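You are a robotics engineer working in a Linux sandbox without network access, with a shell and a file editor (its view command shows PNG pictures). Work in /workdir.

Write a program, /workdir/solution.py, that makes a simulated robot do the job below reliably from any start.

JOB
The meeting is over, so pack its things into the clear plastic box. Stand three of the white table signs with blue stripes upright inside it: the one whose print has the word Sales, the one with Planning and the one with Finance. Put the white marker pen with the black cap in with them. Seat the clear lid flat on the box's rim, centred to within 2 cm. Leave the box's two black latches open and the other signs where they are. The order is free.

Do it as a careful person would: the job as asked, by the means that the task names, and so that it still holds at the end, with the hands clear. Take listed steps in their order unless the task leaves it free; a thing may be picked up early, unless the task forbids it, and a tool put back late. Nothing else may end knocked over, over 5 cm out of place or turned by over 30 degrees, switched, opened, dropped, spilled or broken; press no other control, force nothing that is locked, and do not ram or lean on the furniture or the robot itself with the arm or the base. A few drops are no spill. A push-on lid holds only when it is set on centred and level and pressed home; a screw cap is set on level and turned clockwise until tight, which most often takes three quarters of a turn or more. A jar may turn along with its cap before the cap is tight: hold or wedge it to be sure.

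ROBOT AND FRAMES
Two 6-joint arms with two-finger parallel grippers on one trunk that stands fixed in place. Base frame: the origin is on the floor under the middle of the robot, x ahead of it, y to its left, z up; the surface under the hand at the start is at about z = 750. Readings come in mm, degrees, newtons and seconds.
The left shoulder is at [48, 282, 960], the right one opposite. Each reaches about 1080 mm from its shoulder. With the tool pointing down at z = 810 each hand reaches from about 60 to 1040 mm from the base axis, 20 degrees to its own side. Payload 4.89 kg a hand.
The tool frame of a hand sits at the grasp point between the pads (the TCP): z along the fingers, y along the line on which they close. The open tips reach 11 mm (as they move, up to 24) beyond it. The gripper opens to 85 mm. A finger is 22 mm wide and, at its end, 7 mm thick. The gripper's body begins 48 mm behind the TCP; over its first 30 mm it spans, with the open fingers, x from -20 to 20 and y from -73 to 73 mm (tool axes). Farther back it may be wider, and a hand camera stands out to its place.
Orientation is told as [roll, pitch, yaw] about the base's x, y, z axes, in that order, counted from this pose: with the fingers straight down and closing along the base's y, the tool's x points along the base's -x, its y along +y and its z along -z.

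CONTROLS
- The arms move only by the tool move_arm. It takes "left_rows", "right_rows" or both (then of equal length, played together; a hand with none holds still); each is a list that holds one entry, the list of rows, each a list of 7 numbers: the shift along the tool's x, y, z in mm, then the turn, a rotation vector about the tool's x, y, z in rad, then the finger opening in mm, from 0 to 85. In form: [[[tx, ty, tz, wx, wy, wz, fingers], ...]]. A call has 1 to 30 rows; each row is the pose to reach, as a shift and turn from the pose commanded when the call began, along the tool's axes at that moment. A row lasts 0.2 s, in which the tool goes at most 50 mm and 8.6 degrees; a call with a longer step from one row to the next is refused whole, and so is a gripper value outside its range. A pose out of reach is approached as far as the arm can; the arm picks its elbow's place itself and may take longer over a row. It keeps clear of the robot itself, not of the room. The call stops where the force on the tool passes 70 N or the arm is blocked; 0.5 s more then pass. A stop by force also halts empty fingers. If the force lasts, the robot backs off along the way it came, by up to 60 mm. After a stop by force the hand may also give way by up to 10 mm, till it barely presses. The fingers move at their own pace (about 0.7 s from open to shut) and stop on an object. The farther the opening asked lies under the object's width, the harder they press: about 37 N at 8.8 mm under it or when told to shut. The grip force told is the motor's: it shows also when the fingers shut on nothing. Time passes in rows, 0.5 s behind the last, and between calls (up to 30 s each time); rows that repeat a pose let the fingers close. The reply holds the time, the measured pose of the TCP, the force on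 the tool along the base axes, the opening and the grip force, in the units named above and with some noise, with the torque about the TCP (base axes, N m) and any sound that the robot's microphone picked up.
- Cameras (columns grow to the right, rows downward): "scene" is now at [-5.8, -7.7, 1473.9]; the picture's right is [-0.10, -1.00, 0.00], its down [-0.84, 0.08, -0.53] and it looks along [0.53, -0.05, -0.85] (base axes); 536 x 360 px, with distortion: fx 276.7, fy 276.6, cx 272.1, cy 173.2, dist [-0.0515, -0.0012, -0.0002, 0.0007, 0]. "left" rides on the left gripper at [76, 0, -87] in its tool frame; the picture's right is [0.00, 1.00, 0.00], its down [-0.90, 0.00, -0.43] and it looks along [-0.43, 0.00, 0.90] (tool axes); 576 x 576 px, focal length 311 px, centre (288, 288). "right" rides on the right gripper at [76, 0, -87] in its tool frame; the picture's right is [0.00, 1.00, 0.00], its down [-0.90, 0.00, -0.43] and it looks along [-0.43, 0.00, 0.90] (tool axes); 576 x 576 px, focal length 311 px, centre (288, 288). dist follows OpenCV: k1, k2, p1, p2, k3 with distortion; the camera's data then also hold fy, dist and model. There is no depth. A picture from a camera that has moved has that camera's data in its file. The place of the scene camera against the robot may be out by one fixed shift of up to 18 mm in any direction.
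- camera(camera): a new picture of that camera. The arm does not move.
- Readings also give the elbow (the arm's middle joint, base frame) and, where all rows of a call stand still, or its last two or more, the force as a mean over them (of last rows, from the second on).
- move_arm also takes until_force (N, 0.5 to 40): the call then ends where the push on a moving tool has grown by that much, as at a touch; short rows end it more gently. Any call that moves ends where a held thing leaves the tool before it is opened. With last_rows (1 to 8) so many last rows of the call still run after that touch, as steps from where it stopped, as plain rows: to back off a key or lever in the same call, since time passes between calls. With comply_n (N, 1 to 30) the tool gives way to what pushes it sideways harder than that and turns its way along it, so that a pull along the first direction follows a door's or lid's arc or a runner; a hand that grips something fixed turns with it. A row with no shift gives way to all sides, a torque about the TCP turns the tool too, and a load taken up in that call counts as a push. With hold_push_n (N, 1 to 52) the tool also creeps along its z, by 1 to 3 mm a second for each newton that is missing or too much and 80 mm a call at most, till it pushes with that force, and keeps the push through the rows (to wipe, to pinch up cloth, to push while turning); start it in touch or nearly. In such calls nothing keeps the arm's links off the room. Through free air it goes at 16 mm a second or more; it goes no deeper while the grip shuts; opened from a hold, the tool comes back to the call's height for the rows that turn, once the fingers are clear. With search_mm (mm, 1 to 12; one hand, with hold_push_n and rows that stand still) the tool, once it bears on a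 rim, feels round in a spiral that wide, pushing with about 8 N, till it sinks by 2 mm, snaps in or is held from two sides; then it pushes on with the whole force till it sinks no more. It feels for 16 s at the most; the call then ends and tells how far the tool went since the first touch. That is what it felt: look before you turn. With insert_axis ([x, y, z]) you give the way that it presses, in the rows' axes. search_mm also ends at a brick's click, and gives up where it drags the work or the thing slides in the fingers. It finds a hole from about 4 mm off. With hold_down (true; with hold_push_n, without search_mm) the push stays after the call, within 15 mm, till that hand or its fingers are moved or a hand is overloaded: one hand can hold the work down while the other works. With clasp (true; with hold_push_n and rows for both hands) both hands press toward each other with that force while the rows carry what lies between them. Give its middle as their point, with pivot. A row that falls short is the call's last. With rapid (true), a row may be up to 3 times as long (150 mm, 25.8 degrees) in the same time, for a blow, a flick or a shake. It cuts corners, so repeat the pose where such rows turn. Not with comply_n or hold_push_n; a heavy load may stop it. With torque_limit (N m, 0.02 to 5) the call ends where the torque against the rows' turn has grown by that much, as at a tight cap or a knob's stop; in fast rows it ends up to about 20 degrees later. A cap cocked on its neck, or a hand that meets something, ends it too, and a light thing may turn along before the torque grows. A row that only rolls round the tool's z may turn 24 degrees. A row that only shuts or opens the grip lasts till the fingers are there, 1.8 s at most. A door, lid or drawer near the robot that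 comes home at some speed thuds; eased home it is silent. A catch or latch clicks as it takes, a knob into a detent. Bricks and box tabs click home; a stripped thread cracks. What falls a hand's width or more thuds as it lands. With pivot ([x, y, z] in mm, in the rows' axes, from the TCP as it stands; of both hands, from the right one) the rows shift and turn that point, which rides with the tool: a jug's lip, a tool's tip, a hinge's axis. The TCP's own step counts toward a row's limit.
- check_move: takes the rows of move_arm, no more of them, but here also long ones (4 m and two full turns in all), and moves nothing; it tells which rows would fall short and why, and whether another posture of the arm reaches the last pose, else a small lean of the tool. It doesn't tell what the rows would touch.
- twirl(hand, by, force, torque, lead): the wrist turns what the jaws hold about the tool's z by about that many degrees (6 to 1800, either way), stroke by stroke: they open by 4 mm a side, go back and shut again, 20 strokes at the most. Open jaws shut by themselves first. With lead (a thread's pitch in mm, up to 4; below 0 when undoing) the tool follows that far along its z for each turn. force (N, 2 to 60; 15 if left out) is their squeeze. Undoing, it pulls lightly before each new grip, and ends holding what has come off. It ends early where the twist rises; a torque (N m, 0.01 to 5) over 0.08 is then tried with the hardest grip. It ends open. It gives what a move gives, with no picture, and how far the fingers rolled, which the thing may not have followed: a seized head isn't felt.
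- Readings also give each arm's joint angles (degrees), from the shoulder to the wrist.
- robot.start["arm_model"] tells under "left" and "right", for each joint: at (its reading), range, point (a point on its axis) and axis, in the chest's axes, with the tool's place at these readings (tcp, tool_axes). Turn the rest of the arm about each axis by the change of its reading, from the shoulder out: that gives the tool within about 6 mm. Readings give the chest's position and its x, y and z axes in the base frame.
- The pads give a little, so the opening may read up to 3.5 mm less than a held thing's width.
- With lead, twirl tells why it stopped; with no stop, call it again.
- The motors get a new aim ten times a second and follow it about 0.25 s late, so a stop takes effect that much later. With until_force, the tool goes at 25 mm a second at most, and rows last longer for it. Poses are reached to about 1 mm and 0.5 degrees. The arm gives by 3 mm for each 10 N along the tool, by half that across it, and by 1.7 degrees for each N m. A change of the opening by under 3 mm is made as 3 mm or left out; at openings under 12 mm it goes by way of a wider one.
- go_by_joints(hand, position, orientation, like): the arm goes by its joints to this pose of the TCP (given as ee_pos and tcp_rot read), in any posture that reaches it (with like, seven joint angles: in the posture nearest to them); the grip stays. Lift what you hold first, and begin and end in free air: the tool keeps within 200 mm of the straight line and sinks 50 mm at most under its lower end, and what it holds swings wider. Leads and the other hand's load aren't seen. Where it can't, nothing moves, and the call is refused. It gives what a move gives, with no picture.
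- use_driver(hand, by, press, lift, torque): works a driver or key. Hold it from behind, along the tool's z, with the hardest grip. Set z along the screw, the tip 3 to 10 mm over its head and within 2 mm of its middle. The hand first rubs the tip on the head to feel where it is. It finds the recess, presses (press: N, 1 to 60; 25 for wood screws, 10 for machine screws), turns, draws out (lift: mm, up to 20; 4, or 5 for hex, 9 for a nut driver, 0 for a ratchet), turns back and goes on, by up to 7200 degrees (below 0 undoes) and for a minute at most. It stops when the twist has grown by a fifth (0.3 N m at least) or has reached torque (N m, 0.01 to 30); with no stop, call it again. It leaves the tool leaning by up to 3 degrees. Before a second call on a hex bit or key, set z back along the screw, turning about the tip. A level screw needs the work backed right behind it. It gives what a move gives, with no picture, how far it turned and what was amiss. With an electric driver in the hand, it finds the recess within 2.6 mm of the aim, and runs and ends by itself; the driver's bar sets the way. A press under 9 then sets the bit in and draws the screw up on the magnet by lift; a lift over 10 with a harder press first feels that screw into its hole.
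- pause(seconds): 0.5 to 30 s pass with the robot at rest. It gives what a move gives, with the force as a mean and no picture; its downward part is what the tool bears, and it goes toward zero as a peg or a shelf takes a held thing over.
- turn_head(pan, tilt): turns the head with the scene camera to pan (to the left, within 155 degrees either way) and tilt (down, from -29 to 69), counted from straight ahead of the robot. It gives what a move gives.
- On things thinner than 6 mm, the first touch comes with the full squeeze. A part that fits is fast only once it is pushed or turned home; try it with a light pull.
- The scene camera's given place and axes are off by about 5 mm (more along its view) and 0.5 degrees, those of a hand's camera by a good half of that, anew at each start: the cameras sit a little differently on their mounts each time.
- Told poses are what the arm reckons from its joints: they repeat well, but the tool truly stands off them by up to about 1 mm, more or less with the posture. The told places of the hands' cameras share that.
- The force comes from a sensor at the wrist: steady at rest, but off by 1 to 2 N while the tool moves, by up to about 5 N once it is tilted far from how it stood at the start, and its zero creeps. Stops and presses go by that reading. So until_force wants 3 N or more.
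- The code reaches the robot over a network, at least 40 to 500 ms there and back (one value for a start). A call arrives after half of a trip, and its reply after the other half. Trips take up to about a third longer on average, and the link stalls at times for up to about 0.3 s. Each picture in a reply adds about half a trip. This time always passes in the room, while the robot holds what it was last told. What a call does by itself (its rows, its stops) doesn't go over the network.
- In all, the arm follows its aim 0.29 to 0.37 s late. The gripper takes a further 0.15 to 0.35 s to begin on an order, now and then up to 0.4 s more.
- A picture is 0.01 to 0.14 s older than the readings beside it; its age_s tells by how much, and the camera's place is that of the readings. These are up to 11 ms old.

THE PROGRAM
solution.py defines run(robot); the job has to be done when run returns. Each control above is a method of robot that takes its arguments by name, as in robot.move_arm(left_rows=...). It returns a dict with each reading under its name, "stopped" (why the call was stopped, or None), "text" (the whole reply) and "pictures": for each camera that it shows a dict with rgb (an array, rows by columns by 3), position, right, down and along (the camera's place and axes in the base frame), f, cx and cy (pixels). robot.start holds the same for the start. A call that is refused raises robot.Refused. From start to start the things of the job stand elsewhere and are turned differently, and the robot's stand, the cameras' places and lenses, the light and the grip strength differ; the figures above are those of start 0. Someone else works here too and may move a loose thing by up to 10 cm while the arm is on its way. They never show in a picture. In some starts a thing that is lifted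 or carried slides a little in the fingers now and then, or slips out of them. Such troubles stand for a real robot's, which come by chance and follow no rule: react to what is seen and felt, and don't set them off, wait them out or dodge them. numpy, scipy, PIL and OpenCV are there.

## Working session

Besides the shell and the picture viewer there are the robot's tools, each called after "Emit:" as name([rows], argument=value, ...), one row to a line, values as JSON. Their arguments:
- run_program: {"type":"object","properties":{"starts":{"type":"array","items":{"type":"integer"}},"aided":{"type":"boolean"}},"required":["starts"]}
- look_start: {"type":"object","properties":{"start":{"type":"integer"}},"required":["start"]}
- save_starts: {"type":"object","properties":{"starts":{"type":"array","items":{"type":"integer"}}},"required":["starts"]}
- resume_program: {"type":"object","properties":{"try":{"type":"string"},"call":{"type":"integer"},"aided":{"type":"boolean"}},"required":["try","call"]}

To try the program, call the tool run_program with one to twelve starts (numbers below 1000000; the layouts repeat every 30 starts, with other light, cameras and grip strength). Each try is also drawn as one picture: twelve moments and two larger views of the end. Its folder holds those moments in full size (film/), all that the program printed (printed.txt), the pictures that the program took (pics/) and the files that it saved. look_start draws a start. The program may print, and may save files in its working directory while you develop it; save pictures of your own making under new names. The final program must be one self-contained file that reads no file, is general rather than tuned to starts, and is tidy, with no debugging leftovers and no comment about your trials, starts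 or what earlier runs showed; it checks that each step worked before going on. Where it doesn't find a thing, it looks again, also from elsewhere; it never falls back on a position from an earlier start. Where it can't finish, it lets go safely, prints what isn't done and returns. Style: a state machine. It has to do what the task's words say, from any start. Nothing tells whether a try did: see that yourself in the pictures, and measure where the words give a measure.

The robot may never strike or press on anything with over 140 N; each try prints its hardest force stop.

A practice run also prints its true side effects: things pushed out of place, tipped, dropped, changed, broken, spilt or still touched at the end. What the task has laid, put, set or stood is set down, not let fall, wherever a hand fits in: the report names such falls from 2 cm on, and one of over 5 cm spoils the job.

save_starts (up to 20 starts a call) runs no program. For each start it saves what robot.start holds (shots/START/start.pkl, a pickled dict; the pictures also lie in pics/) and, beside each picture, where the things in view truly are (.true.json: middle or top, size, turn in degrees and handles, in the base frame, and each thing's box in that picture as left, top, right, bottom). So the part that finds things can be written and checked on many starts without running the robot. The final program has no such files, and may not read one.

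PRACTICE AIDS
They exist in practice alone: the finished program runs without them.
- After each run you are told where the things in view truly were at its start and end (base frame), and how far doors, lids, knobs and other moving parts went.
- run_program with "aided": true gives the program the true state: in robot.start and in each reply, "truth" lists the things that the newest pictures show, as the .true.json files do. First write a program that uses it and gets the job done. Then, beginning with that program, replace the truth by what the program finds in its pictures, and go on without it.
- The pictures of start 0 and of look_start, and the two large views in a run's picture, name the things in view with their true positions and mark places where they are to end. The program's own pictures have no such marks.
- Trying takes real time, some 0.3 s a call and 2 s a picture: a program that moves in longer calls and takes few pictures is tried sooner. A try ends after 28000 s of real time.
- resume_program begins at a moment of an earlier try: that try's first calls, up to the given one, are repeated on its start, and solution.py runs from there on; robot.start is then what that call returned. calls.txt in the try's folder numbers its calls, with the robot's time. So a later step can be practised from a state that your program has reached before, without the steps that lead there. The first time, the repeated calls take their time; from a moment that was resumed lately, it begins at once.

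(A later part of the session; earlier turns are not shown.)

```bash
cd /workdir && cat src/p4_view.py
```

```text
# ---------------------------------------------------------------- pictures


def blurred(image, sigma):
    return cv2.GaussianBlur(image, (0, 0), sigma) if sigma > 0.3 else image


def ramp(value, low, high):
    return np.clip((value - low) / (high - low), 0, 1)


def contrast(image, sigma, scale):
    return np.tanh((image - blurred(image, sigma)) / scale)


def marks(xs, ys, zs, weight):
    """A grid of points that share a weight."""
    return lattice(xs, ys, zs, weight / (len(xs) * len(ys) * len(zs)))


def rings(half, profile):
    """Weighted points on rings, each given by its inset from an outline, its corner radius, height and weight."""
    out = []
    for inset, corner, z, weight in profile:
        points = round_rectangle(half[0] - inset, half[1] - inset, corner, 12)[0]
        out.append(np.c_[points, np.tile([z, weight / len(points)], (len(points), 1))])
    return np.concatenate(out)


def pad_edges():
    """Light and dark points beside the edges of both open pads, in the tool frame."""
    pad, edges = np.linspace(-20, 8, 12), []
    for side in (-1, 1):
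        for xs, y, zs, weight in (([-10], 42.8, pad, 0.1), (np.linspace(-7, 7, 8), 42.8, [11.9], 0.1),
                                  ([11], 44.4, pad, -0.1), ([11], 49.0, pad[:6], 0.05)):
            edges += [marks(xs, [side * (y - 0.7)], zs, weight), marks(xs, [side * (y + 0.7)], zs, -weight)]
    return np.concatenate(edges)


def sign_pattern():
    stripes, paper, parts = [14, 93, 100], [24, 36, 70, 84], []
    for side in (-1, 1):
        half, end, beyond = side * np.linspace(5, 95, 13), [side * 94], [side * 103]
        parts += [("violet", np.r_[marks(half, [0], stripes, 0.5), marks(half, [0], [30, 78, 114], -0.5),
                                   marks(end, [0], stripes, 0.15), marks(beyond, [0], stripes, -0.15)]),
                  ("light", np.r_[marks(half, [0], paper, 0.5), marks(half, [0], stripes, -0.5),
                                  marks(end, [0], paper, 0.15), marks(beyond, [0], paper, -0.15)])]
    return parts


def pen_pattern():
    body, cap, axis, parts = np.linspace(-63, 17, 13), np.linspace(26, 62, 7), [PEN_RADIUS], []
    for side in (-1, 1):
        parts += [np.r_[marks(body, [0, side * 6], axis, 0.9), marks(body, [side * 13], axis, -0.9)],
                  np.r_[marks(cap, [side * 2, side * 6], axis, -0.9), marks(cap, [side * 14], axis, 0.9)]]
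    across = [-5, 0, 5]
    parts += [np.r_[marks([-63], across, axis, 0.7), marks([-71], across, axis, -0.7)],
              np.r_[marks([17], across, axis, 0.5), marks([25], across, axis, -0.5)]]
    return [("white", part) for part in parts]


def screen_pattern():
    along = np.linspace(-360, 360, 40)
    edges = [marks(along, [0], [SCREEN_LOW + 4, SCREEN_TOP - 4], 1),
             marks(along, [0], [SCREEN_LOW - 4, SCREEN_TOP + 4], -1)]
    for z in np.linspace(SCREEN_LOW + 10, SCREEN_TOP - 20, 12):
        end = 404 - (z - SCREEN_LOW) / 6
        edges += [marks([4 - end, end - 4], [0], [z], 0.05), marks([-4 - end, end + 4], [0], [z], -0.05)]
    return [("pink", np.concatenate(edges))]


# A pattern is a list of parts. Each part names a cue and the points (x, y, z, weight) at which
# that cue is expected to be high (weight above zero) or low.
PATTERNS = {
    "box": [("line", rings(RIM_HALF, [
        (38, 15, 2, 0.2), (30, 22, 2, -0.08), (46, 12, 2, -0.08), (59, 15, 2, 0.14), (17.5, 26, 112, 0.16),
        (2, 36, 130, 0.12), (4, 35, 142, 0.14), (-2, 39, 142, -0.08)]))],
    "lid": [("line", rings(LID_HALF, [
        (-4, 40, 12, -0.16), (1.5, 35, 11, 0.2), (18.5, 28, 14, -0.08), (24, 26, 14, 0.14),
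        (29, 24, 3.5, 0.18), (35, 20, 4, -0.08), (51, 14, 4.5, 0.16)]))],
    "sign": sign_pattern(), "pen": pen_pattern(), "screen": screen_pattern(), "hand": [("grey", pad_edges())]}


class View:
    """A picture with its camera, and maps of the cues by which things are found in it."""

    def __init__(self, picture, arm, with_hand=False):
        self.arm = arm
        self.told = camera_frame(picture)
        self.focal = picture["f"]
        self.centre = np.array([picture["cx"], picture["cy"]]) - 0.5
        red, green, blue = cv2.split(np.log(blurred(np.float32(picture["rgb"]), 0.6) + 10))
        self.grey = (red + green + blue) / 3
        magenta = red - 2 * green + blue
        self.cues = {
            "grey": 3 * self.grey,
            "line": contrast(blurred(blue - 0.5 * red, 0.6), 3, 0.025),
            "violet": contrast(blurred(magenta, 0.8), 8, 0.2),
            "light": contrast(self.grey, 8, 0.3),
            "white": contrast(cv2.morphologyEx(self.grey + blue - red, cv2.MORPH_OPEN, np.ones((5, 5))), 14, 0.5),
            "pink": ramp(blurred(magenta, 1.5), 0.0, 0.07) * ramp(red - blue, 0.05, 0.2)}
        self.free = np.ones_like(self.grey)
        self.maps = {}
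        if not with_hand:
            hand = np.r_[hand_balls(arm.width, arm.mount[:3, 3])[:-2], finger_balls(arm.width)]
            self.hide(apply(inverse(arm.mount @ arm.lens_error), hand[:, :3]), hand[:, 3] + 3)

    @property
    def frame(self):
        return self.told @ self.arm.lens_error

    @property
    def eye(self):
        return self.frame[:3, 3]

    def pixels(self, local):
        """Columns and rows of points that are given in the camera's frame."""
        scale = self.focal / np.maximum(local[..., 2], 1e-3)
        return (np.float32(np.clip(local[..., 0] * scale + self.centre[0], -3000, 3000)),
                np.float32(np.clip(local[..., 1] * scale + self.centre[1], -3000, 3000)))

    def hide(self, centres, radii):
        """Blank the part of the picture that these balls cover."""
        rows, columns = np.mgrid[1:self.free.shape[0]:3, 1:self.free.shape[1]:3]
        rays = np.dstack([columns - self.centre[0], rows - self.centre[1], np.full(rows.shape, self.focal)])
        rays /= np.linalg.norm(rays, axis=2, keepdims=True)
        tangents = np.sqrt(np.maximum((centres ** 2).sum(1) - radii ** 2, 0))
        clear = (rays.reshape(-1, 3) @ centres.T < tangents).all(1).reshape(rows.shape)
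        self.free *= cv2.resize(np.float32(clear), self.free.shape[::-1])

    def without(self, signs):
        """A copy of the view in which the printed faces of these signs are blanked."""
        view = copy.copy(self)
        view.free, view.maps = self.free.copy(), {}
        for sign in signs:
            face = lattice(np.linspace(-SIGN_HALF, SIGN_HALF, 9), [0], np.linspace(8, SIGN_TOP + 2, 5), 0)
            local = apply(inverse(self.frame) @ sign.frame, face[:, :3])
            local = local[local[:, 2] > 30]
            if len(local):
                cv2.fillConvexPoly(view.free, cv2.convexHull(np.int32(np.c_[self.pixels(local)].round())), 0)
        view.free = cv2.erode(view.free, np.ones((3, 3)))
        return view

    def map(self, cue, sigma):
        """The cue smoothed by so many pixels, zero where the picture is blanked."""
        key = cue, min(round(2 * sigma) / 2, 8)
        if key not in self.maps:
            self.maps[key] = blurred(self.cues[cue] * self.free, key[1])
        return self.maps[key]

    def read(self, image, local):
        return cv2.remap(image, *self.pixels(local), cv2.INTER_LINEAR, borderValue=0)

    def scale(self, point):
        """Pixels to the millimetre at this point."""
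        return self.focal / max(np.linalg.norm(point - self.eye), 100)

    def match(self, kind, local_frames, sigma):
        """How well each part of the kind's pattern fits at each of these frames, given in the camera's frame."""
        turns, places = local_frames[:, :3, :3].transpose(0, 2, 1), local_frames[:, None, :3, 3]
        return np.array([self.read(self.map(cue, sigma), points[:, :3] @ turns + places) @ points[:, 3]
                         for cue, points in PATTERNS[kind]])

    def evidence(self, thing):
        return self.match(thing.kind, (inverse(self.frame) @ thing.frame)[None], 0)[:, 0]

    def shares(self, thing):
        """How much of each part of the thing's pattern lies in the picture."""
        frame = inverse(self.frame) @ thing.frame
        return np.array([np.average(self.read(self.free, apply(frame, points[:, :3])[None])[0],
                                    weights=np.abs(points[:, 3])) for _, points in PATTERNS[thing.kind]])

    def legibility(self, sign):
        return legibility(self.eye, sign) * self.focal


def legibility(eye, sign):
    """The angle in radians under which a millimetre up the sign's face is seen."""
    eye = apply(inverse(sign.frame), eye) - [0, 0, SIGN_TOP / 2]
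    return abs(eye[1]) / (eye @ eye)


# ---------------------------------------------------------------- finding things

FLAT, FREE = (0, 1, 5), (0, 1, 2, 3, 4, 5)
LENS_TURN = 0.12
YAW_STEP = {"box": 2, "lid": 2, "sign": 4, "pen": 8, "screen": 1}
PROOF = {"box": 0.42, "lid": 0.38, "sign": 0.33, "pen": 0.3, "screen": 0.8}


def nudges(steps, degrees):
    """Frames for small steps: three shifts in mm, three turns in units of so many degrees."""
    frames = np.tile(np.eye(4), (len(steps), 1, 1))
    frames[:, :3, :3] = Rotation.from_rotvec(steps[:, 3:] * degrees, degrees=True).as_matrix()
    frames[:, :3, 3] = steps[:, :3]
    return frames


def sightings(views, things):
    return [(view, thing) for thing in things for view in views if view.shares(thing).mean() > 0.05]


def fit(pairs, things, blurs, freedom=FLAT, arms=()):
    """Move the things to where their patterns fit best in the views paired with them, from coarse to fine.

    For the arms that are given, the error of the camera's place is fitted along with them.
    """
    probes = np.r_[np.zeros((1, 6)), 0.25 * np.eye(6), -0.25 * np.eye(6)]
    movers = [*things, *arms]
    mask = np.array([np.isin(range(6), freedom)] * len(things) + [np.ones(6)] * len(arms))
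    spring = np.array([np.zeros(6)] * len(things) + [[0.001, 0.001, 0.0003, 0.004, 0.004, 0.004]] * len(arms))

    def placed(mover, step):
        if mover in arms:
            return nudges(step + probes, LENS_TURN)
        centre = shift(*mover.middle)
        return centre @ nudges(step + probes, 50 / EXTENTS[mover.kind]) @ inverse(centre) @ mover.frame

    def cost(flat, blur):
        steps = flat.reshape(-1, 6)
        frames = {mover: placed(mover, step) for mover, step in zip(movers, steps)}
        total, slope = np.sum(spring * steps ** 2), 2 * spring * steps
        for view, thing in pairs:
            cameras = inverse(view.told @ frames.get(view.arm, view.arm.lens_error[None]))
            own = frames.get(thing, thing.frame[None])
            scores = view.match(thing.kind, np.r_[cameras[0] @ own, cameras[1:] @ own[0]],
                                blur * view.scale(thing.middle)).mean(0)
            total -= scores[0]
            changes = scores[1:].reshape(-1, 2, 6)
            for mover, (more, less) in zip([m for m in (thing, view.arm) if m in frames], changes):
                slope[movers.index(mover)] -= 2 * (more - less)
        return 30 * total, 30 * (slope * mask).ravel()

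    flat = np.array([np.zeros(6)] * len(things) + [arm.lens_steps for arm in arms]).ravel()
    for blur in blurs:
        flat = optimize.minimize(cost, flat, (blur,), "L-BFGS-B", jac=True,
                                 options={"maxiter": 30, "maxfun": 45, "ftol": 1e-5}).x
    for mover, step in zip(movers, flat.reshape(-1, 6)):
        if mover in arms:
            mover.lens_steps, mover.lens_error = step, placed(mover, step)[0]
        else:
            mover.frame = placed(mover, step)[0]


def calibrate(arm, pictures):
    """Find the error of the camera's place from the open pads, which stand out in the mean of its pictures."""
    view = View(dict(pictures[0], rgb=np.mean([picture["rgb"] for picture in pictures], 0)), arm, with_hand=True)
    hand = Thing("hand", view.told @ inverse(arm.mount))
    steps = np.array([(x, y, z, 0, 0, 0) for x in np.arange(-7, 7.1) for y in np.arange(-7, 7.1)
                      for z in np.arange(-14, 14.1, 2)])
    arm.lens_steps = steps[np.argmax(view.match("hand", inverse(arm.mount @ nudges(steps, LENS_TURN)), 2)[0])]
    fit([(view, hand)], [], (0.5, 0.2), arms=[arm])
    return view, hand


def agreement(parts):
    """One score for the parts of a pattern, in which the weakest counts most."""
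    return 0.3 * np.mean(parts, 0) + 0.7 * np.min(parts, 0)


def sweep(views, kind, rest, region, count, cell=4.0):
    """The best places in the region (x from, x to, y from, y to) for a thing that rests in this attitude."""
    parts = [(cue, apply(rest, points[:, :3]), points[:, 3]) for cue, points in PATTERNS[kind]]
    rim = int(max(np.hypot(*places[:, :2].T).max() for _, places, _ in parts) / cell) + 2
    xs, ys = (np.arange(low - rim * cell, high + rim * cell, cell) for low, high in (region[:2], region[2:]))
    grid = np.stack(np.meshgrid(xs, ys, 0.0, indexing="ij"), -1)[:, :, 0].astype(np.float32)
    shape = [fft.next_fast_len(len(steps), True) for steps in (xs, ys)]

    @functools.cache
    def layer(cue, z):
        """The spectrum of the cue as the views show it on a level plane."""
        image = 0
        for view in views:
            local = (grid + np.float32([0, 0, z] - view.eye)) @ np.float32(view.frame[:3, :3])
            image = image + view.read(view.map(cue, 0.45 * cell * view.focal / max(view.eye[2] - z, 100)), local)
        return fft.rfft2(image, shape)

    def correlate(cue, places, weights):
        levels, total = np.round(places[:, 2] / 6), 0
        for level in np.unique(levels):
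            chosen, kernel = levels == level, np.zeros(shape, np.float32)
            np.add.at(kernel, tuple(-np.round(places[chosen, :2].T / cell).astype(int)), weights[chosen])
            total = total + layer(cue, round(places[chosen, 2].mean())) * fft.rfft2(kernel)
        return fft.irfft2(total, shape)[rim:len(xs) - rim, rim:len(ys) - rim]

    yaws = range(0, 360 if kind == "pen" or lean(rest) > 1 else 180, YAW_STEP[kind])
    best, best_yaw = -np.inf, 0
    for yaw in range(80, 101) if kind == "screen" else yaws:
        score = agreement([correlate(cue, apply(turn("z", yaw), places), weights) for cue, places, weights in parts])
        best, best_yaw = np.maximum(best, score), np.where(score > best, yaw, best_yaw)
    peaks = np.argwhere(best == ndimage.maximum_filter(best, int(36 / cell)))
    peaks = peaks[np.argsort(-best[tuple(peaks.T)])[:count]]
    return [Thing(kind, standing(xs[i + rim], ys[j + rim], best_yaw[i, j], 0) @ rest) for i, j in peaks]


def strength(views, thing):
    """How well the thing is seen at its frame. What the views cannot show of it counts as nearly proven."""
    shown = sum(view.shares(thing) * (min(1.0, view.legibility(thing) / 0.4) if thing.kind == "sign" else 1)
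                for view in views)
    unseen = np.maximum(0, 1 - shown)
    evidence = sum(view.evidence(thing) for view in views) + 0.75 * PROOF[thing.kind] * unseen
    return float(agreement(evidence / (shown + unseen)))


def support(views, thing):
    return float(agreement(sum(view.evidence(thing) for view in views)))


def displacement(a, b):
    """How far the points of one thing lie at most from those of another of its kind."""
    return float(spatial.KDTree(a.points()).query(b.points())[0].max())


def settle(views, thing):
    """Fit the thing as it rests. If it fits clearly better tilted or raised, take that instead."""
    pairs = sightings(views, [thing])
    fit(pairs, [thing], (2.5, 0.8))
    if thing.kind in ("sign", "lid"):
        free = Thing(thing.kind, thing.frame)
        fit([(view, free) for view, _ in pairs], [free], (4, 1.5, 0.5), FREE)
        change = displacement(Thing(thing.kind, attitude(free.frame)), Thing(thing.kind, attitude(thing.frame)))
        if (change > (5 if thing.kind == "lid" else 11) and free.lowest > DESK - 10
                and support(views, free) > 1.1 * support(views, thing)):
            thing.frame = free.frame


def spot(views, kind, rests, region, known=(), count=2):
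    """Things of this kind that the views show in the region, other than the known ones; the surest first."""
    def fresh(thing, others):
        return all(other.distance(thing.middle[None])[0] > 14 for other in others if other.kind == kind)

    found = []
    for rest in rests:
        for thing in [t for t in sweep(views, kind, rest, region, count + 2 * len(known)) if fresh(t, known)][:count]:
            settle(views, thing)
            found.append(thing)
    kept = []
    for thing in sorted(found, key=lambda thing: -support(views, thing)):
        if fresh(thing, [*known, *kept]):
            kept.append(thing)
    return kept


def distinct(views, found, known):
    """Those of the found signs whose support does not come from the pixels of known or surer ones."""
    kept = []
    for sign in found:
        rest = [view.without([*known, *kept]) for view in views]
        if support(rest, sign) > 0.25 and strength(views, sign) > 0.22:
            kept.append(sign)
    return kept


def attitude(frame):
    """The frame without its level place and its heading."""
    return turn("z", -heading(frame)) @ shift(*-frame[:2, 3]) @ frame


def around(thing, radius):
    x, y = thing.place[:2]
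    return x - radius, x + radius, y - radius, y + radius


def fallen_rests(kind):
    """Attitudes in which a thing may come to rest after a fall, the commonest first."""
    desk, rim = shift(z=DESK), shift(z=DESK + BOX_RIM)
    if kind == "sign":
        return [[desk, desk @ tipped(SIGN_LYING)],
                [desk @ tipped(35), desk @ tipped(68), rim, rim @ tipped(90),
                 shift(z=DESK + 60) @ turn("y", 35), shift(z=DESK + 60) @ turn("y", 35) @ tipped(90),
                 shift(z=DESK + 60) @ turn("y", -35) @ tipped(90)]]
    if kind == "lid":
        return [[desk, rim], [shift(z=DESK + 80) @ turn(axis, slope) for axis, slope in (("x", 32), ("y", 24))]
                + [rim @ turn(axis, 12) for axis in "xy"]]
    return [[desk]]
```

```bash
cd /workdir && cat src/p6_job.py
```

```text
# ---------------------------------------------------------------- the job

WORKSPACE = (150, 950, -900, 850)
SURVEY_HEIGHT = DESK + 440
# x, y, pitch and yaw of the hand
SURVEY = {"left": [(330, 320, -5, 0), (520, 500, -10, -90), (660, 380, 20, 0), (600, 200, -25, 0), (520, 130, -10, 90)],
          "right": [(330, -380, -5, 0), (520, -520, -10, 90), (660, -400, 20, 0), (600, -330, -25, 0),
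                    (520, -200, -10, -90)]}
SURVEY_SHIFTS = [(0, 0, 0), (60, 80, 25), (-40, -80, -25), (40, -40, 40), (-30, 50, -40)]
# distance and slant of a close look
CLOSE_LOOK = {"sign": (290, 50), "pen": (300, 10), "lid": (400, 10), "box": (430, 10)}
SIGN_SPACING = 64.0
MAX_TRIES, MAX_SEARCHES, MAX_SETBACKS, MAX_STEPS = 12, 3, 30, 600


class State(enum.Enum):
    START = enum.auto()
    SURVEY = enum.auto()
    CHOOSE = enum.auto()
    INSPECT = enum.auto()
    SEARCH = enum.auto()
    PLAN = enum.auto()
    APPROACH = enum.auto()
    TAKE = enum.auto()
    CARRY = enum.auto()
    SET_DOWN = enum.auto()
    RECOVER = enum.auto()
    FINISH = enum.auto()
    DONE = enum.auto()


class Job:
    """The state machine. Each state is the method of its name, and returns the next state."""

    def __init__(self, robot):
        self.link = Link(robot)
        self.arms = [Arm(self.link, "left"), Arm(self.link, "right")]
        self.box, self.lid, self.pen, self.screen = (
            Thing(kind, np.eye(4), kind, lost=True, searches=MAX_SEARCHES) for kind in ("box", "lid", "pen", "screen"))
        self.things = [self.box, self.lid, self.pen, self.screen, Thing("stand", standing(0, 0, 0))]
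        self.planner = Planner(self.arms, self.things, self.screen)
        self.arm = self.arms[0]     # the one that may be away from its parking pose
        self.subject = None         # the thing that is being dealt with
        self.just_seen = None
        self.transfer = None
        self.into_box = True
        self.way_out = []
        self.surveys = self.setbacks = 0

    def run(self):
        state = State.START
        for step in itertools.count():
            if state is not State.FINISH and (step > MAX_STEPS or self.setbacks > MAX_SETBACKS):
                state = State.FINISH
            try:
                state = getattr(self, state.name.lower())()
            except Setback as setback:
                print("Setback:", setback)
                self.setbacks += 1
                state = State.RECOVER
            if state is State.DONE:
                return

    # ---- what is known

    @property
    def signs(self):
        return [thing for thing in self.things if thing.kind == "sign"]

    @property
    def contents(self):
        """What has to go into the box, as far as it has been found."""
        return [self.pen] + [sign for sign in self.signs if sign.name in WORDS]

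    def in_box(self, thing):
        points = apply(inverse(self.box.frame), thing.points())
        return bool((np.abs(points[:, :2]) < MOUTH_HALF).all() and points[:, 2].max() < BOX_RIM - 10)

    def done(self, thing):
        if self.box.lost or thing.lost or not (thing.placed and thing.sure):
            return False
        local = inverse(self.box.frame) @ thing.frame
        if thing is self.lid:
            return bool(np.hypot(*local[:2, 3]) < 8 and abs(local[2, 3] - LID_SEAT) < 4 and lean(local) < 1.5)
        return self.in_box(thing) and (thing is self.pen or lean(local) < 5)

    def packed(self):
        return sum(self.done(thing) for thing in self.contents) == len(WORDS) + 1

    def undone(self):
        packed = [thing.name for thing in self.contents if self.done(thing)]
        left = [f"the {word} sign is not standing in the box" for word in WORDS if word not in packed]
        left += ["the pen is not in the box"] * (self.pen.name not in packed)
        return left + ["the lid is not seated on the box"] * (not self.done(self.lid))

    def goals(self, thing):
        """Costs and frames of the places at which the thing should end."""
        if not self.into_box:
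            return self.planner.free_places(thing)
        if thing is self.lid:
            return [(0, self.box.frame @ shift(z=LID_SEAT))]
        floor = self.box.frame @ shift(z=BOX_FLOOR)
        if thing is self.pen:
            return [(abs(across) / 10, floor @ standing(end * 110, across, 90, 0))
                    for end in (-1, 1) for across in (0, -20, 20)]
        return [(abs(abs(along) - 35) / 8, floor @ shift(along, slot * SIGN_SPACING))
                for along in (-35, 35, -45, 45, -20, 20, 0) for slot in (-1, 0, 1)]

    def update(self, thing, frame):
        """Take over a newly seen frame. What stands in the box goes along with it, and rests on its floor."""
        if thing is self.box and not thing.lost:
            far = displacement(thing, Thing("box", frame)) > 8
            frame = frame @ turn("z", 180 * round((heading(thing.frame) - heading(frame)) / 180))
            for other in self.contents + [self.lid]:
                if far and other.placed and apart(other.frame, thing.frame) < RIM_HALF[0]:
                    other.frame, other.sure = frame @ inverse(thing.frame) @ other.frame, False
        thing.frame, thing.lost = frame, False
        if thing in self.contents and not self.box.lost and self.in_box(thing):
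            thing.frame = shift(z=max(0, DESK + BOX_FLOOR - thing.lowest)) @ frame

    def covered(self):
        """Whether the lid lies on the box or leans against it."""
        if self.lid.lost or self.box.lost:
            return False
        points = apply(inverse(self.box.frame), self.lid.points())
        return bool(((np.abs(points[:, :2]) < RIM_HALF).all(1) & (points[:, 2] > 60)).any())

    def sight(self, thing, view):
        """The thing as the view shows it near its last place, or None. A sign is best known by its word."""
        signs = [sign for sign in self.signs if sign.name and not sign.lost and sign is not thing]
        toward_eye = thing.face * np.sign((view.eye - thing.middle) @ thing.face)
        view = view.without([sign for sign in signs if (sign.middle - thing.middle) @ toward_eye > 0])
        alone = view.without(signs) if thing.kind == "sign" else view
        same = Thing(thing.kind, thing.frame)
        settle([view], same)
        found = spot([view], thing.kind, [attitude(thing.frame)], around(thing, 115), signs)
        for other in sorted(found + [same], key=lambda other: -strength([view], other) - 0.04 * (other is same)):
            word = read(view, other) if thing.name in WORDS else None
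            if word == thing.name if word else strength([alone], other) >= PROOF[thing.kind]:
                return other
        return None

    # ---- moves

    def drive(self, arm, goal):
        ways = self.planner.routes(arm, arm.aim, arm.unwound(goal), max(arm.opening, arm.width))
        for way in itertools.islice(ways, 3):
            if arm.reaches(way):
                arm.follow(way)
                return True
        return False

    def travel(self, arm, goal, opening=OPEN):
        """Bring the empty hand to the goal, the other arm being parked first. False if there is no way."""
        if arm is not self.arm:
            if not self.drive(self.arm, self.arm.park):
                return False
            self.arm = arm
        arm.opening = opening
        return self.drive(arm, goal)

    def look(self, thing, distance, slant):
        for arm, pose in self.planner.looks(thing, distance, slant)[:12]:
            if self.travel(arm, pose):
                return View(arm.picture(), arm)
        return None

    def let_go(self):
        """Lower what the hand holds until it rests on something, and open the fingers."""
        arm = self.arm
        start = arm.aim
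        arm.feel(at_height(start, DESK + 15))
        arm.load.lost, arm.load.views, arm.load = True, [], None
        arm.grip(self.transfer.grip.opening)
        arm.follow([start], 25)

    # ---- states

    def start(self):
        for arm in self.arms:
            arm.follow([arm.park])
        return State.SURVEY

    def survey(self):
        """Look over the whole desk with both hands' cameras, for all that is still missing."""
        dx, dy, spin = SURVEY_SHIFTS[self.surveys]
        self.surveys += 1
        views, pads = [], []
        for arm in self.arms:
            pictures, mounts = [], []
            for x, y, pitch, yaw in SURVEY[arm.name]:
                if self.travel(arm, np.array([x + dx, y + dy, SURVEY_HEIGHT, 0, pitch, yaw + spin])):
                    pictures.append(arm.picture())
                    mounts.append(inverse(arm.frame) @ camera_frame(pictures[-1]))
            if pictures and not arm.lens_steps.any():
                arm.mount = np.mean(mounts, 0)
                pads.append(calibrate(arm, pictures))
            views += [View(picture, arm) for picture in pictures]
        if not views:
            raise Setback("no picture of the desk could be taken")
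        if self.screen.lost:
            screen = spot(views, "screen", [shift(z=DESK)], (650, 1050, -200, 250))[0]
            if support(views, screen) < PROOF["screen"]:
                return State.CHOOSE
            self.update(self.screen, screen.frame)
            self.things.append(Thing("shelf", screen.frame @ shift(*SHELF_PLACE)))
        for thing in [self.box, self.lid] + self.contents:
            if thing.lost:
                self.rediscover(thing, views, WORKSPACE)
        if len(self.contents) <= len(WORDS):
            known = [sign for sign in self.signs if not sign.lost]
            self.things += distinct(views, spot(views, "sign", [shift(z=DESK)], WORKSPACE, known, 9), known)
        if len(pads) == len(self.arms):
            plain = [thing for thing in [self.box, self.lid, *self.signs]
                     if not thing.lost and strength(views, thing) > 0.3]
            fit(sightings(views, plain) + pads, plain, (1.5, 0), arms=self.arms)
        return State.CHOOSE

    def rediscover(self, thing, views, region):
        """Take the likeliest place of a lost thing from the views. A close look has to confirm it."""
        known = [other for other in self.planner.obstacles(thing) if other.kind == thing.kind]
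        views, proof = [view.without(known) for view in views], PROOF[thing.kind]

        def merit(other):
            return support(views, other) / 2 ** sum(displacement(other, wrong) < 15 for wrong in thing.mistakes)

        found = []
        for rests in fallen_rests(thing.kind) if thing.tries else [[shift(z=DESK)]]:
            found += [other for other in spot(views, thing.kind, rests, region, known, 3)
                      if merit(other) > proof and strength(views, other) > 0.5 * proof]
            if any(strength(views, other) > 1.3 * proof for other in found):
                break
        if found:
            self.update(thing, max(found, key=merit).frame)
            thing.sure = False

    def choose(self):
        """Decide what to do next: find, confirm, or move something."""
        can_survey = self.surveys < len(SURVEY_SHIFTS)
        if self.screen.lost:
            return State.SURVEY if can_survey else State.FINISH
        active = [thing for thing in [self.box, self.lid] + self.contents if thing.tries < MAX_TRIES]
        missing = [thing for thing in active if thing.lost and not self.covered()]
        for self.subject in missing:
            if self.subject.searches < MAX_SEARCHES:
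                return State.SEARCH
        for self.subject in sorted(self.signs, key=lambda sign: -sign.place[1]):
            if not self.subject.name:
                return State.INSPECT
        if can_survey and (missing or len(self.contents) <= len(WORDS)):
            return State.SURVEY
        active = [thing for thing in active if not thing.lost]
        if self.box not in active or not self.undone():
            return State.FINISH
        for self.subject in active:
            if not self.subject.sure and (self.subject is self.box or self.subject.placed or self.subject.guessed):
                return State.INSPECT
        todo = [self.lid] if self.packed() or self.covered() else [t for t in self.contents if not self.done(t)]
        todo = [thing for thing in todo if thing in active]
        if not todo:
            return State.FINISH
        self.subject = min(todo, key=lambda thing: (thing is not self.pen, not self.in_box(thing), thing.tries))
        return State.PLAN if self.subject is self.just_seen else State.INSPECT

    def inspect(self):
        """Take a close look at the subject to confirm and refine its place, and read it if it is a new sign."""
        thing, self.just_seen = self.subject, None
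        for _ in range(2):
            view = self.look(thing, *CLOSE_LOOK[thing.kind])
            if view is None:
                break
            thing.eyes.append(view.eye)
            seen = self.sight(thing, view)
            if seen is None:
                continue
            thing.rechecked = thing.rechecked and displacement(seen, thing) < 8
            self.update(thing, seen.frame)
            if not thing.name:
                word = read(view, thing)
                if word and word not in [sign.name for sign in self.signs]:
                    thing.name = word
                elif view.legibility(thing) > 0.5 and view.shares(thing).min() > 0.95:
                    thing.name = "other sign"
                else:
                    continue
            thing.sure, thing.guessed, thing.eyes, thing.views, self.just_seen = True, False, [], [], thing
            return State.CHOOSE
        if thing.name:
            thing.mistakes.append(Thing(thing.kind, thing.frame))
            thing.lost, thing.tries = True, thing.tries + 1
        elif view is None or seen:
            thing.name = "other sign"
        else:
            self.things.remove(thing)
        return State.CHOOSE

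    def search(self):
        """Look for a lost thing round the place where it was last, from new sides each time."""
        thing = self.subject
        thing.searches += 1
        area = Thing("pen", standing(*thing.place[:2], 0, DESK + 40), eyes=thing.eyes)
        for _ in range(3):
            view = self.look(area, 450, 28)
            if view:
                thing.eyes.append(view.eye)
                thing.views.append(view)
        if thing.views:
            self.rediscover(thing, thing.views, around(thing, 300))
            thing.guessed, thing.eyes = True, thing.eyes if thing.lost else []
        return State.CHOOSE

    def plan(self):
        """Choose arm, grip and goal. What cannot go straight into the box is first put on a free part of the desk."""
        thing, self.just_seen = self.subject, None
        thing.tries += 1
        ready = thing is not self.lid or self.packed()
        ways = [(True, False)] * ready + [(False, True)] * (thing.kind == "sign") + [(False, False)]
        for snug, (self.into_box, by_foot) in itertools.product((False, True), ways):
            self.transfer = self.planner.transfer(thing, self.goals(thing), by_foot, snug)
            if self.transfer:
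                return State.APPROACH
        thing.tries += MAX_TRIES // 4
        return State.CHOOSE

    def approach(self):
        """Go over the thing, see that it is still there, and bring the open fingers round it."""
        plan, thing = self.transfer, self.subject
        arm, peek = plan.arm, plan.hover
        thing.misses.append(plan.grasp)
        if thing.kind == "sign":
            poses = [moved(plan.hover, *(side * thing.frame[:2, 1])) for side in (0, -75, 75)]
            poses = [pose for pose in poses if self.planner.path_room(arm, [plan.hover, pose], 40) >= MARGIN] or [peek]
            peek = max(poses, key=lambda pose: min(0.0016, legibility(apply(frames_of(pose), arm.mount[:3, 3]), thing)))
        if not self.travel(arm, peek, plan.opening):
            return State.CHOOSE
        view = View(arm.picture(), arm)
        seen = self.sight(thing, view)
        changed = displacement(seen, thing) > 8 if seen else strength([view], thing) < 0.7 * PROOF[thing.kind]
        if changed and not thing.rechecked:
            thing.rechecked = True
            thing.misses.pop()
            return State.CHOOSE
        arm.follow([plan.hover], 25)
        self.way_out = [plan.hover]
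        up = thing.frame[:3, 2] if thing is self.lid else -frames_of(plan.grasp)[:3, 2]
        if thing is self.lid:
            touched = arm.feel(moved(plan.grasp, *(14 * up)), 5) or arm.feel(moved(plan.grasp, *(-12 * up)), 3, 1.5)
        else:
            touched = arm.feel(plan.grasp, 5)
        if touched and (arm.aim[:3] - plan.grasp[:3]) @ up > (4.5 if thing is self.lid else 8):
            raise Setback(f"the fingers met something before they were round the {thing.name}")
        if touched and thing is not self.lid:
            arm.play(np.array([moved(arm.aim, *(3.2 * up))] * 2))
        return State.TAKE

    def take(self):
        """Shut the fingers, check the grip and lift."""
        plan, thing, arm = self.transfer, self.subject, self.arm
        arm.grip(0)
        if not -2.5 < arm.width - HELD_WIDTH[thing.kind] < 3:
            arm.grip(plan.opening)
            raise Setback(f"the fingers did not close on the {thing.name}")
        thing.misses, thing.mistakes, thing.searches = [], [], 0
        thing.sure = thing.placed = thing.rechecked = False
        arm.load, arm.load_width, self.way_out = thing, arm.width, plan.exit[-1:]
        arm.follow(plan.exit, 20, 4)
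        self.way_out = []
        return State.CARRY

    def carry(self):
        """Bring the thing over its goal, and see that the box is still there."""
        plan, thing, arm = self.transfer, self.subject, self.arm
        ways = ((goal, setting, way)
                for _, goal, setting in self.planner.settings(arm, thing, plan.grip, arm.aim, self.goals(thing))[:12]
                for way in self.planner.carries(arm, thing, plan.grip.hold, arm.aim, goal, setting)
                if arm.reaches(way))
        plan.goal, plan.setting, way = next(ways, (None, None, None))
        if way is None:
            raise Setback(f"there is no free way for the {thing.name}")
        arm.follow(way, 24, 5)
        if self.into_box:
            view = View(arm.picture(), arm)
            seen = self.sight(self.box, view)
            if seen and displacement(seen, self.box) > 8 and support([view], seen) > support([view], self.box) + 0.08:
                self.update(self.box, seen.frame)
                return State.CARRY
        return State.SET_DOWN

    def set_down(self):
        """Lower the thing until it rests, let go and draw back."""
        plan, thing, arm = self.transfer, self.subject, self.arm
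        self.way_out = [arm.aim]
        if thing is self.lid and self.into_box:
            self.hook_lid()
        else:
            arm.feel(moved(plan.setting, z=-12))
        if arm.aim[2] - plan.setting[2] > 35:
            raise Setback(f"the {thing.name} met something above its place")
        arm.load = None
        thing.frame, thing.placed, thing.guessed = plan.goal, True, False
        if self.into_box:
            last = thing is not self.lid and all(other.placed for other in self.contents)
            for other in [self.box] + self.contents * last:
                other.sure = False
        if plan.grip.by_foot:
            arm.grip(RIGHTING_OPENING)
            arm.follow([backed(arm.aim, 25)], 4)
            arm.follow([backed(arm.aim, 25)], 15)
            self.way_out = [moved(arm.aim, z=170)]
        else:
            arm.grip(plan.grip.opening - 4)
        arm.follow(self.way_out, 25)
        self.way_out = []
        return State.CHOOSE

    def hook_lid(self):
        """Work the far skirt of the lid down over the rim, draw the box square with it, and lower the near side."""
        plan, arm = self.transfer, self.arm
        tool = frames_of(plan.setting)
        far = plan.goal[:3, 3] - tool[:3, 3]
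        axes = plan.goal @ turn("z", 90 * round((np.degrees(np.arctan2(far[1], far[0])) - heading(plan.goal)) / 90))
        axes[:3, 3] = tool[:3, 3]

        def pose(ahead, aside, up, tilt):
            frame = axes @ shift(ahead, aside, up) @ turn("y", tilt) @ inverse(axes) @ tool
            return arm.unwound(pose_of(frame))

        arm.follow([pose(5, 0, 55, 5)], 10, 2)
        arm.feel(pose(5, 0, 20, 5), 6)
        for ahead, aside, tilt in ((5, 5, 5.3), (4, -5, 5.6), (3, 3, 6), (0, 1, 6), (-10, 1, 6), (-8, 1, 5.5)):
            arm.feel(pose(ahead, aside, 20, tilt), 12, 3)
        if not arm.feel(pose(-8, 1, 2, 1), 6, 2):
            arm.feel(pose(-8, 1, -6, 0), 5, 1.5)

    def recover(self):
        """Get clear after a setback, and doubt all that lies near the hand."""
        arm, self.just_seen = self.arm, None
        for thing in [self.box, self.lid] + self.contents:
            if apart(thing.frame, arm.frame) < 200 + EXTENTS[thing.kind]:
                thing.sure = False
        if arm.load is not None and not arm.holding:
            thing, arm.load = arm.load, None
            thing.frame, thing.lost = arm.frame @ inverse(self.transfer.grip.hold), True
            thing.eyes, thing.views = [], []
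            self.link.call("pause", seconds=1.5)
        way, self.way_out = self.way_out, []
        arm.follow(way or [moved(arm.aim, z=30)], 20)
        if arm.load is None:
            return State.CHOOSE
        if self.into_box:
            self.into_box = False
            return State.CARRY
        self.let_go()
        return State.CHOOSE

    def finish(self):
        """Put down what is still held, take the hands clear, and say what is not done."""
        try:
            if self.arm.holding:
                self.let_go()
            self.arm.load = None
            if not self.drive(self.arm, self.arm.park):
                self.arm.follow([at_height(self.arm.aim, SURVEY_HEIGHT)], 20)
        except Setback as setback:
            print("The hand could not be parked:", setback)
        left = self.undone()
        print("Not done: " + "; ".join(left) + "." if left else "All is packed and the lid is seated.")
        return State.DONE


def run(robot):
    Job(robot).run()
```

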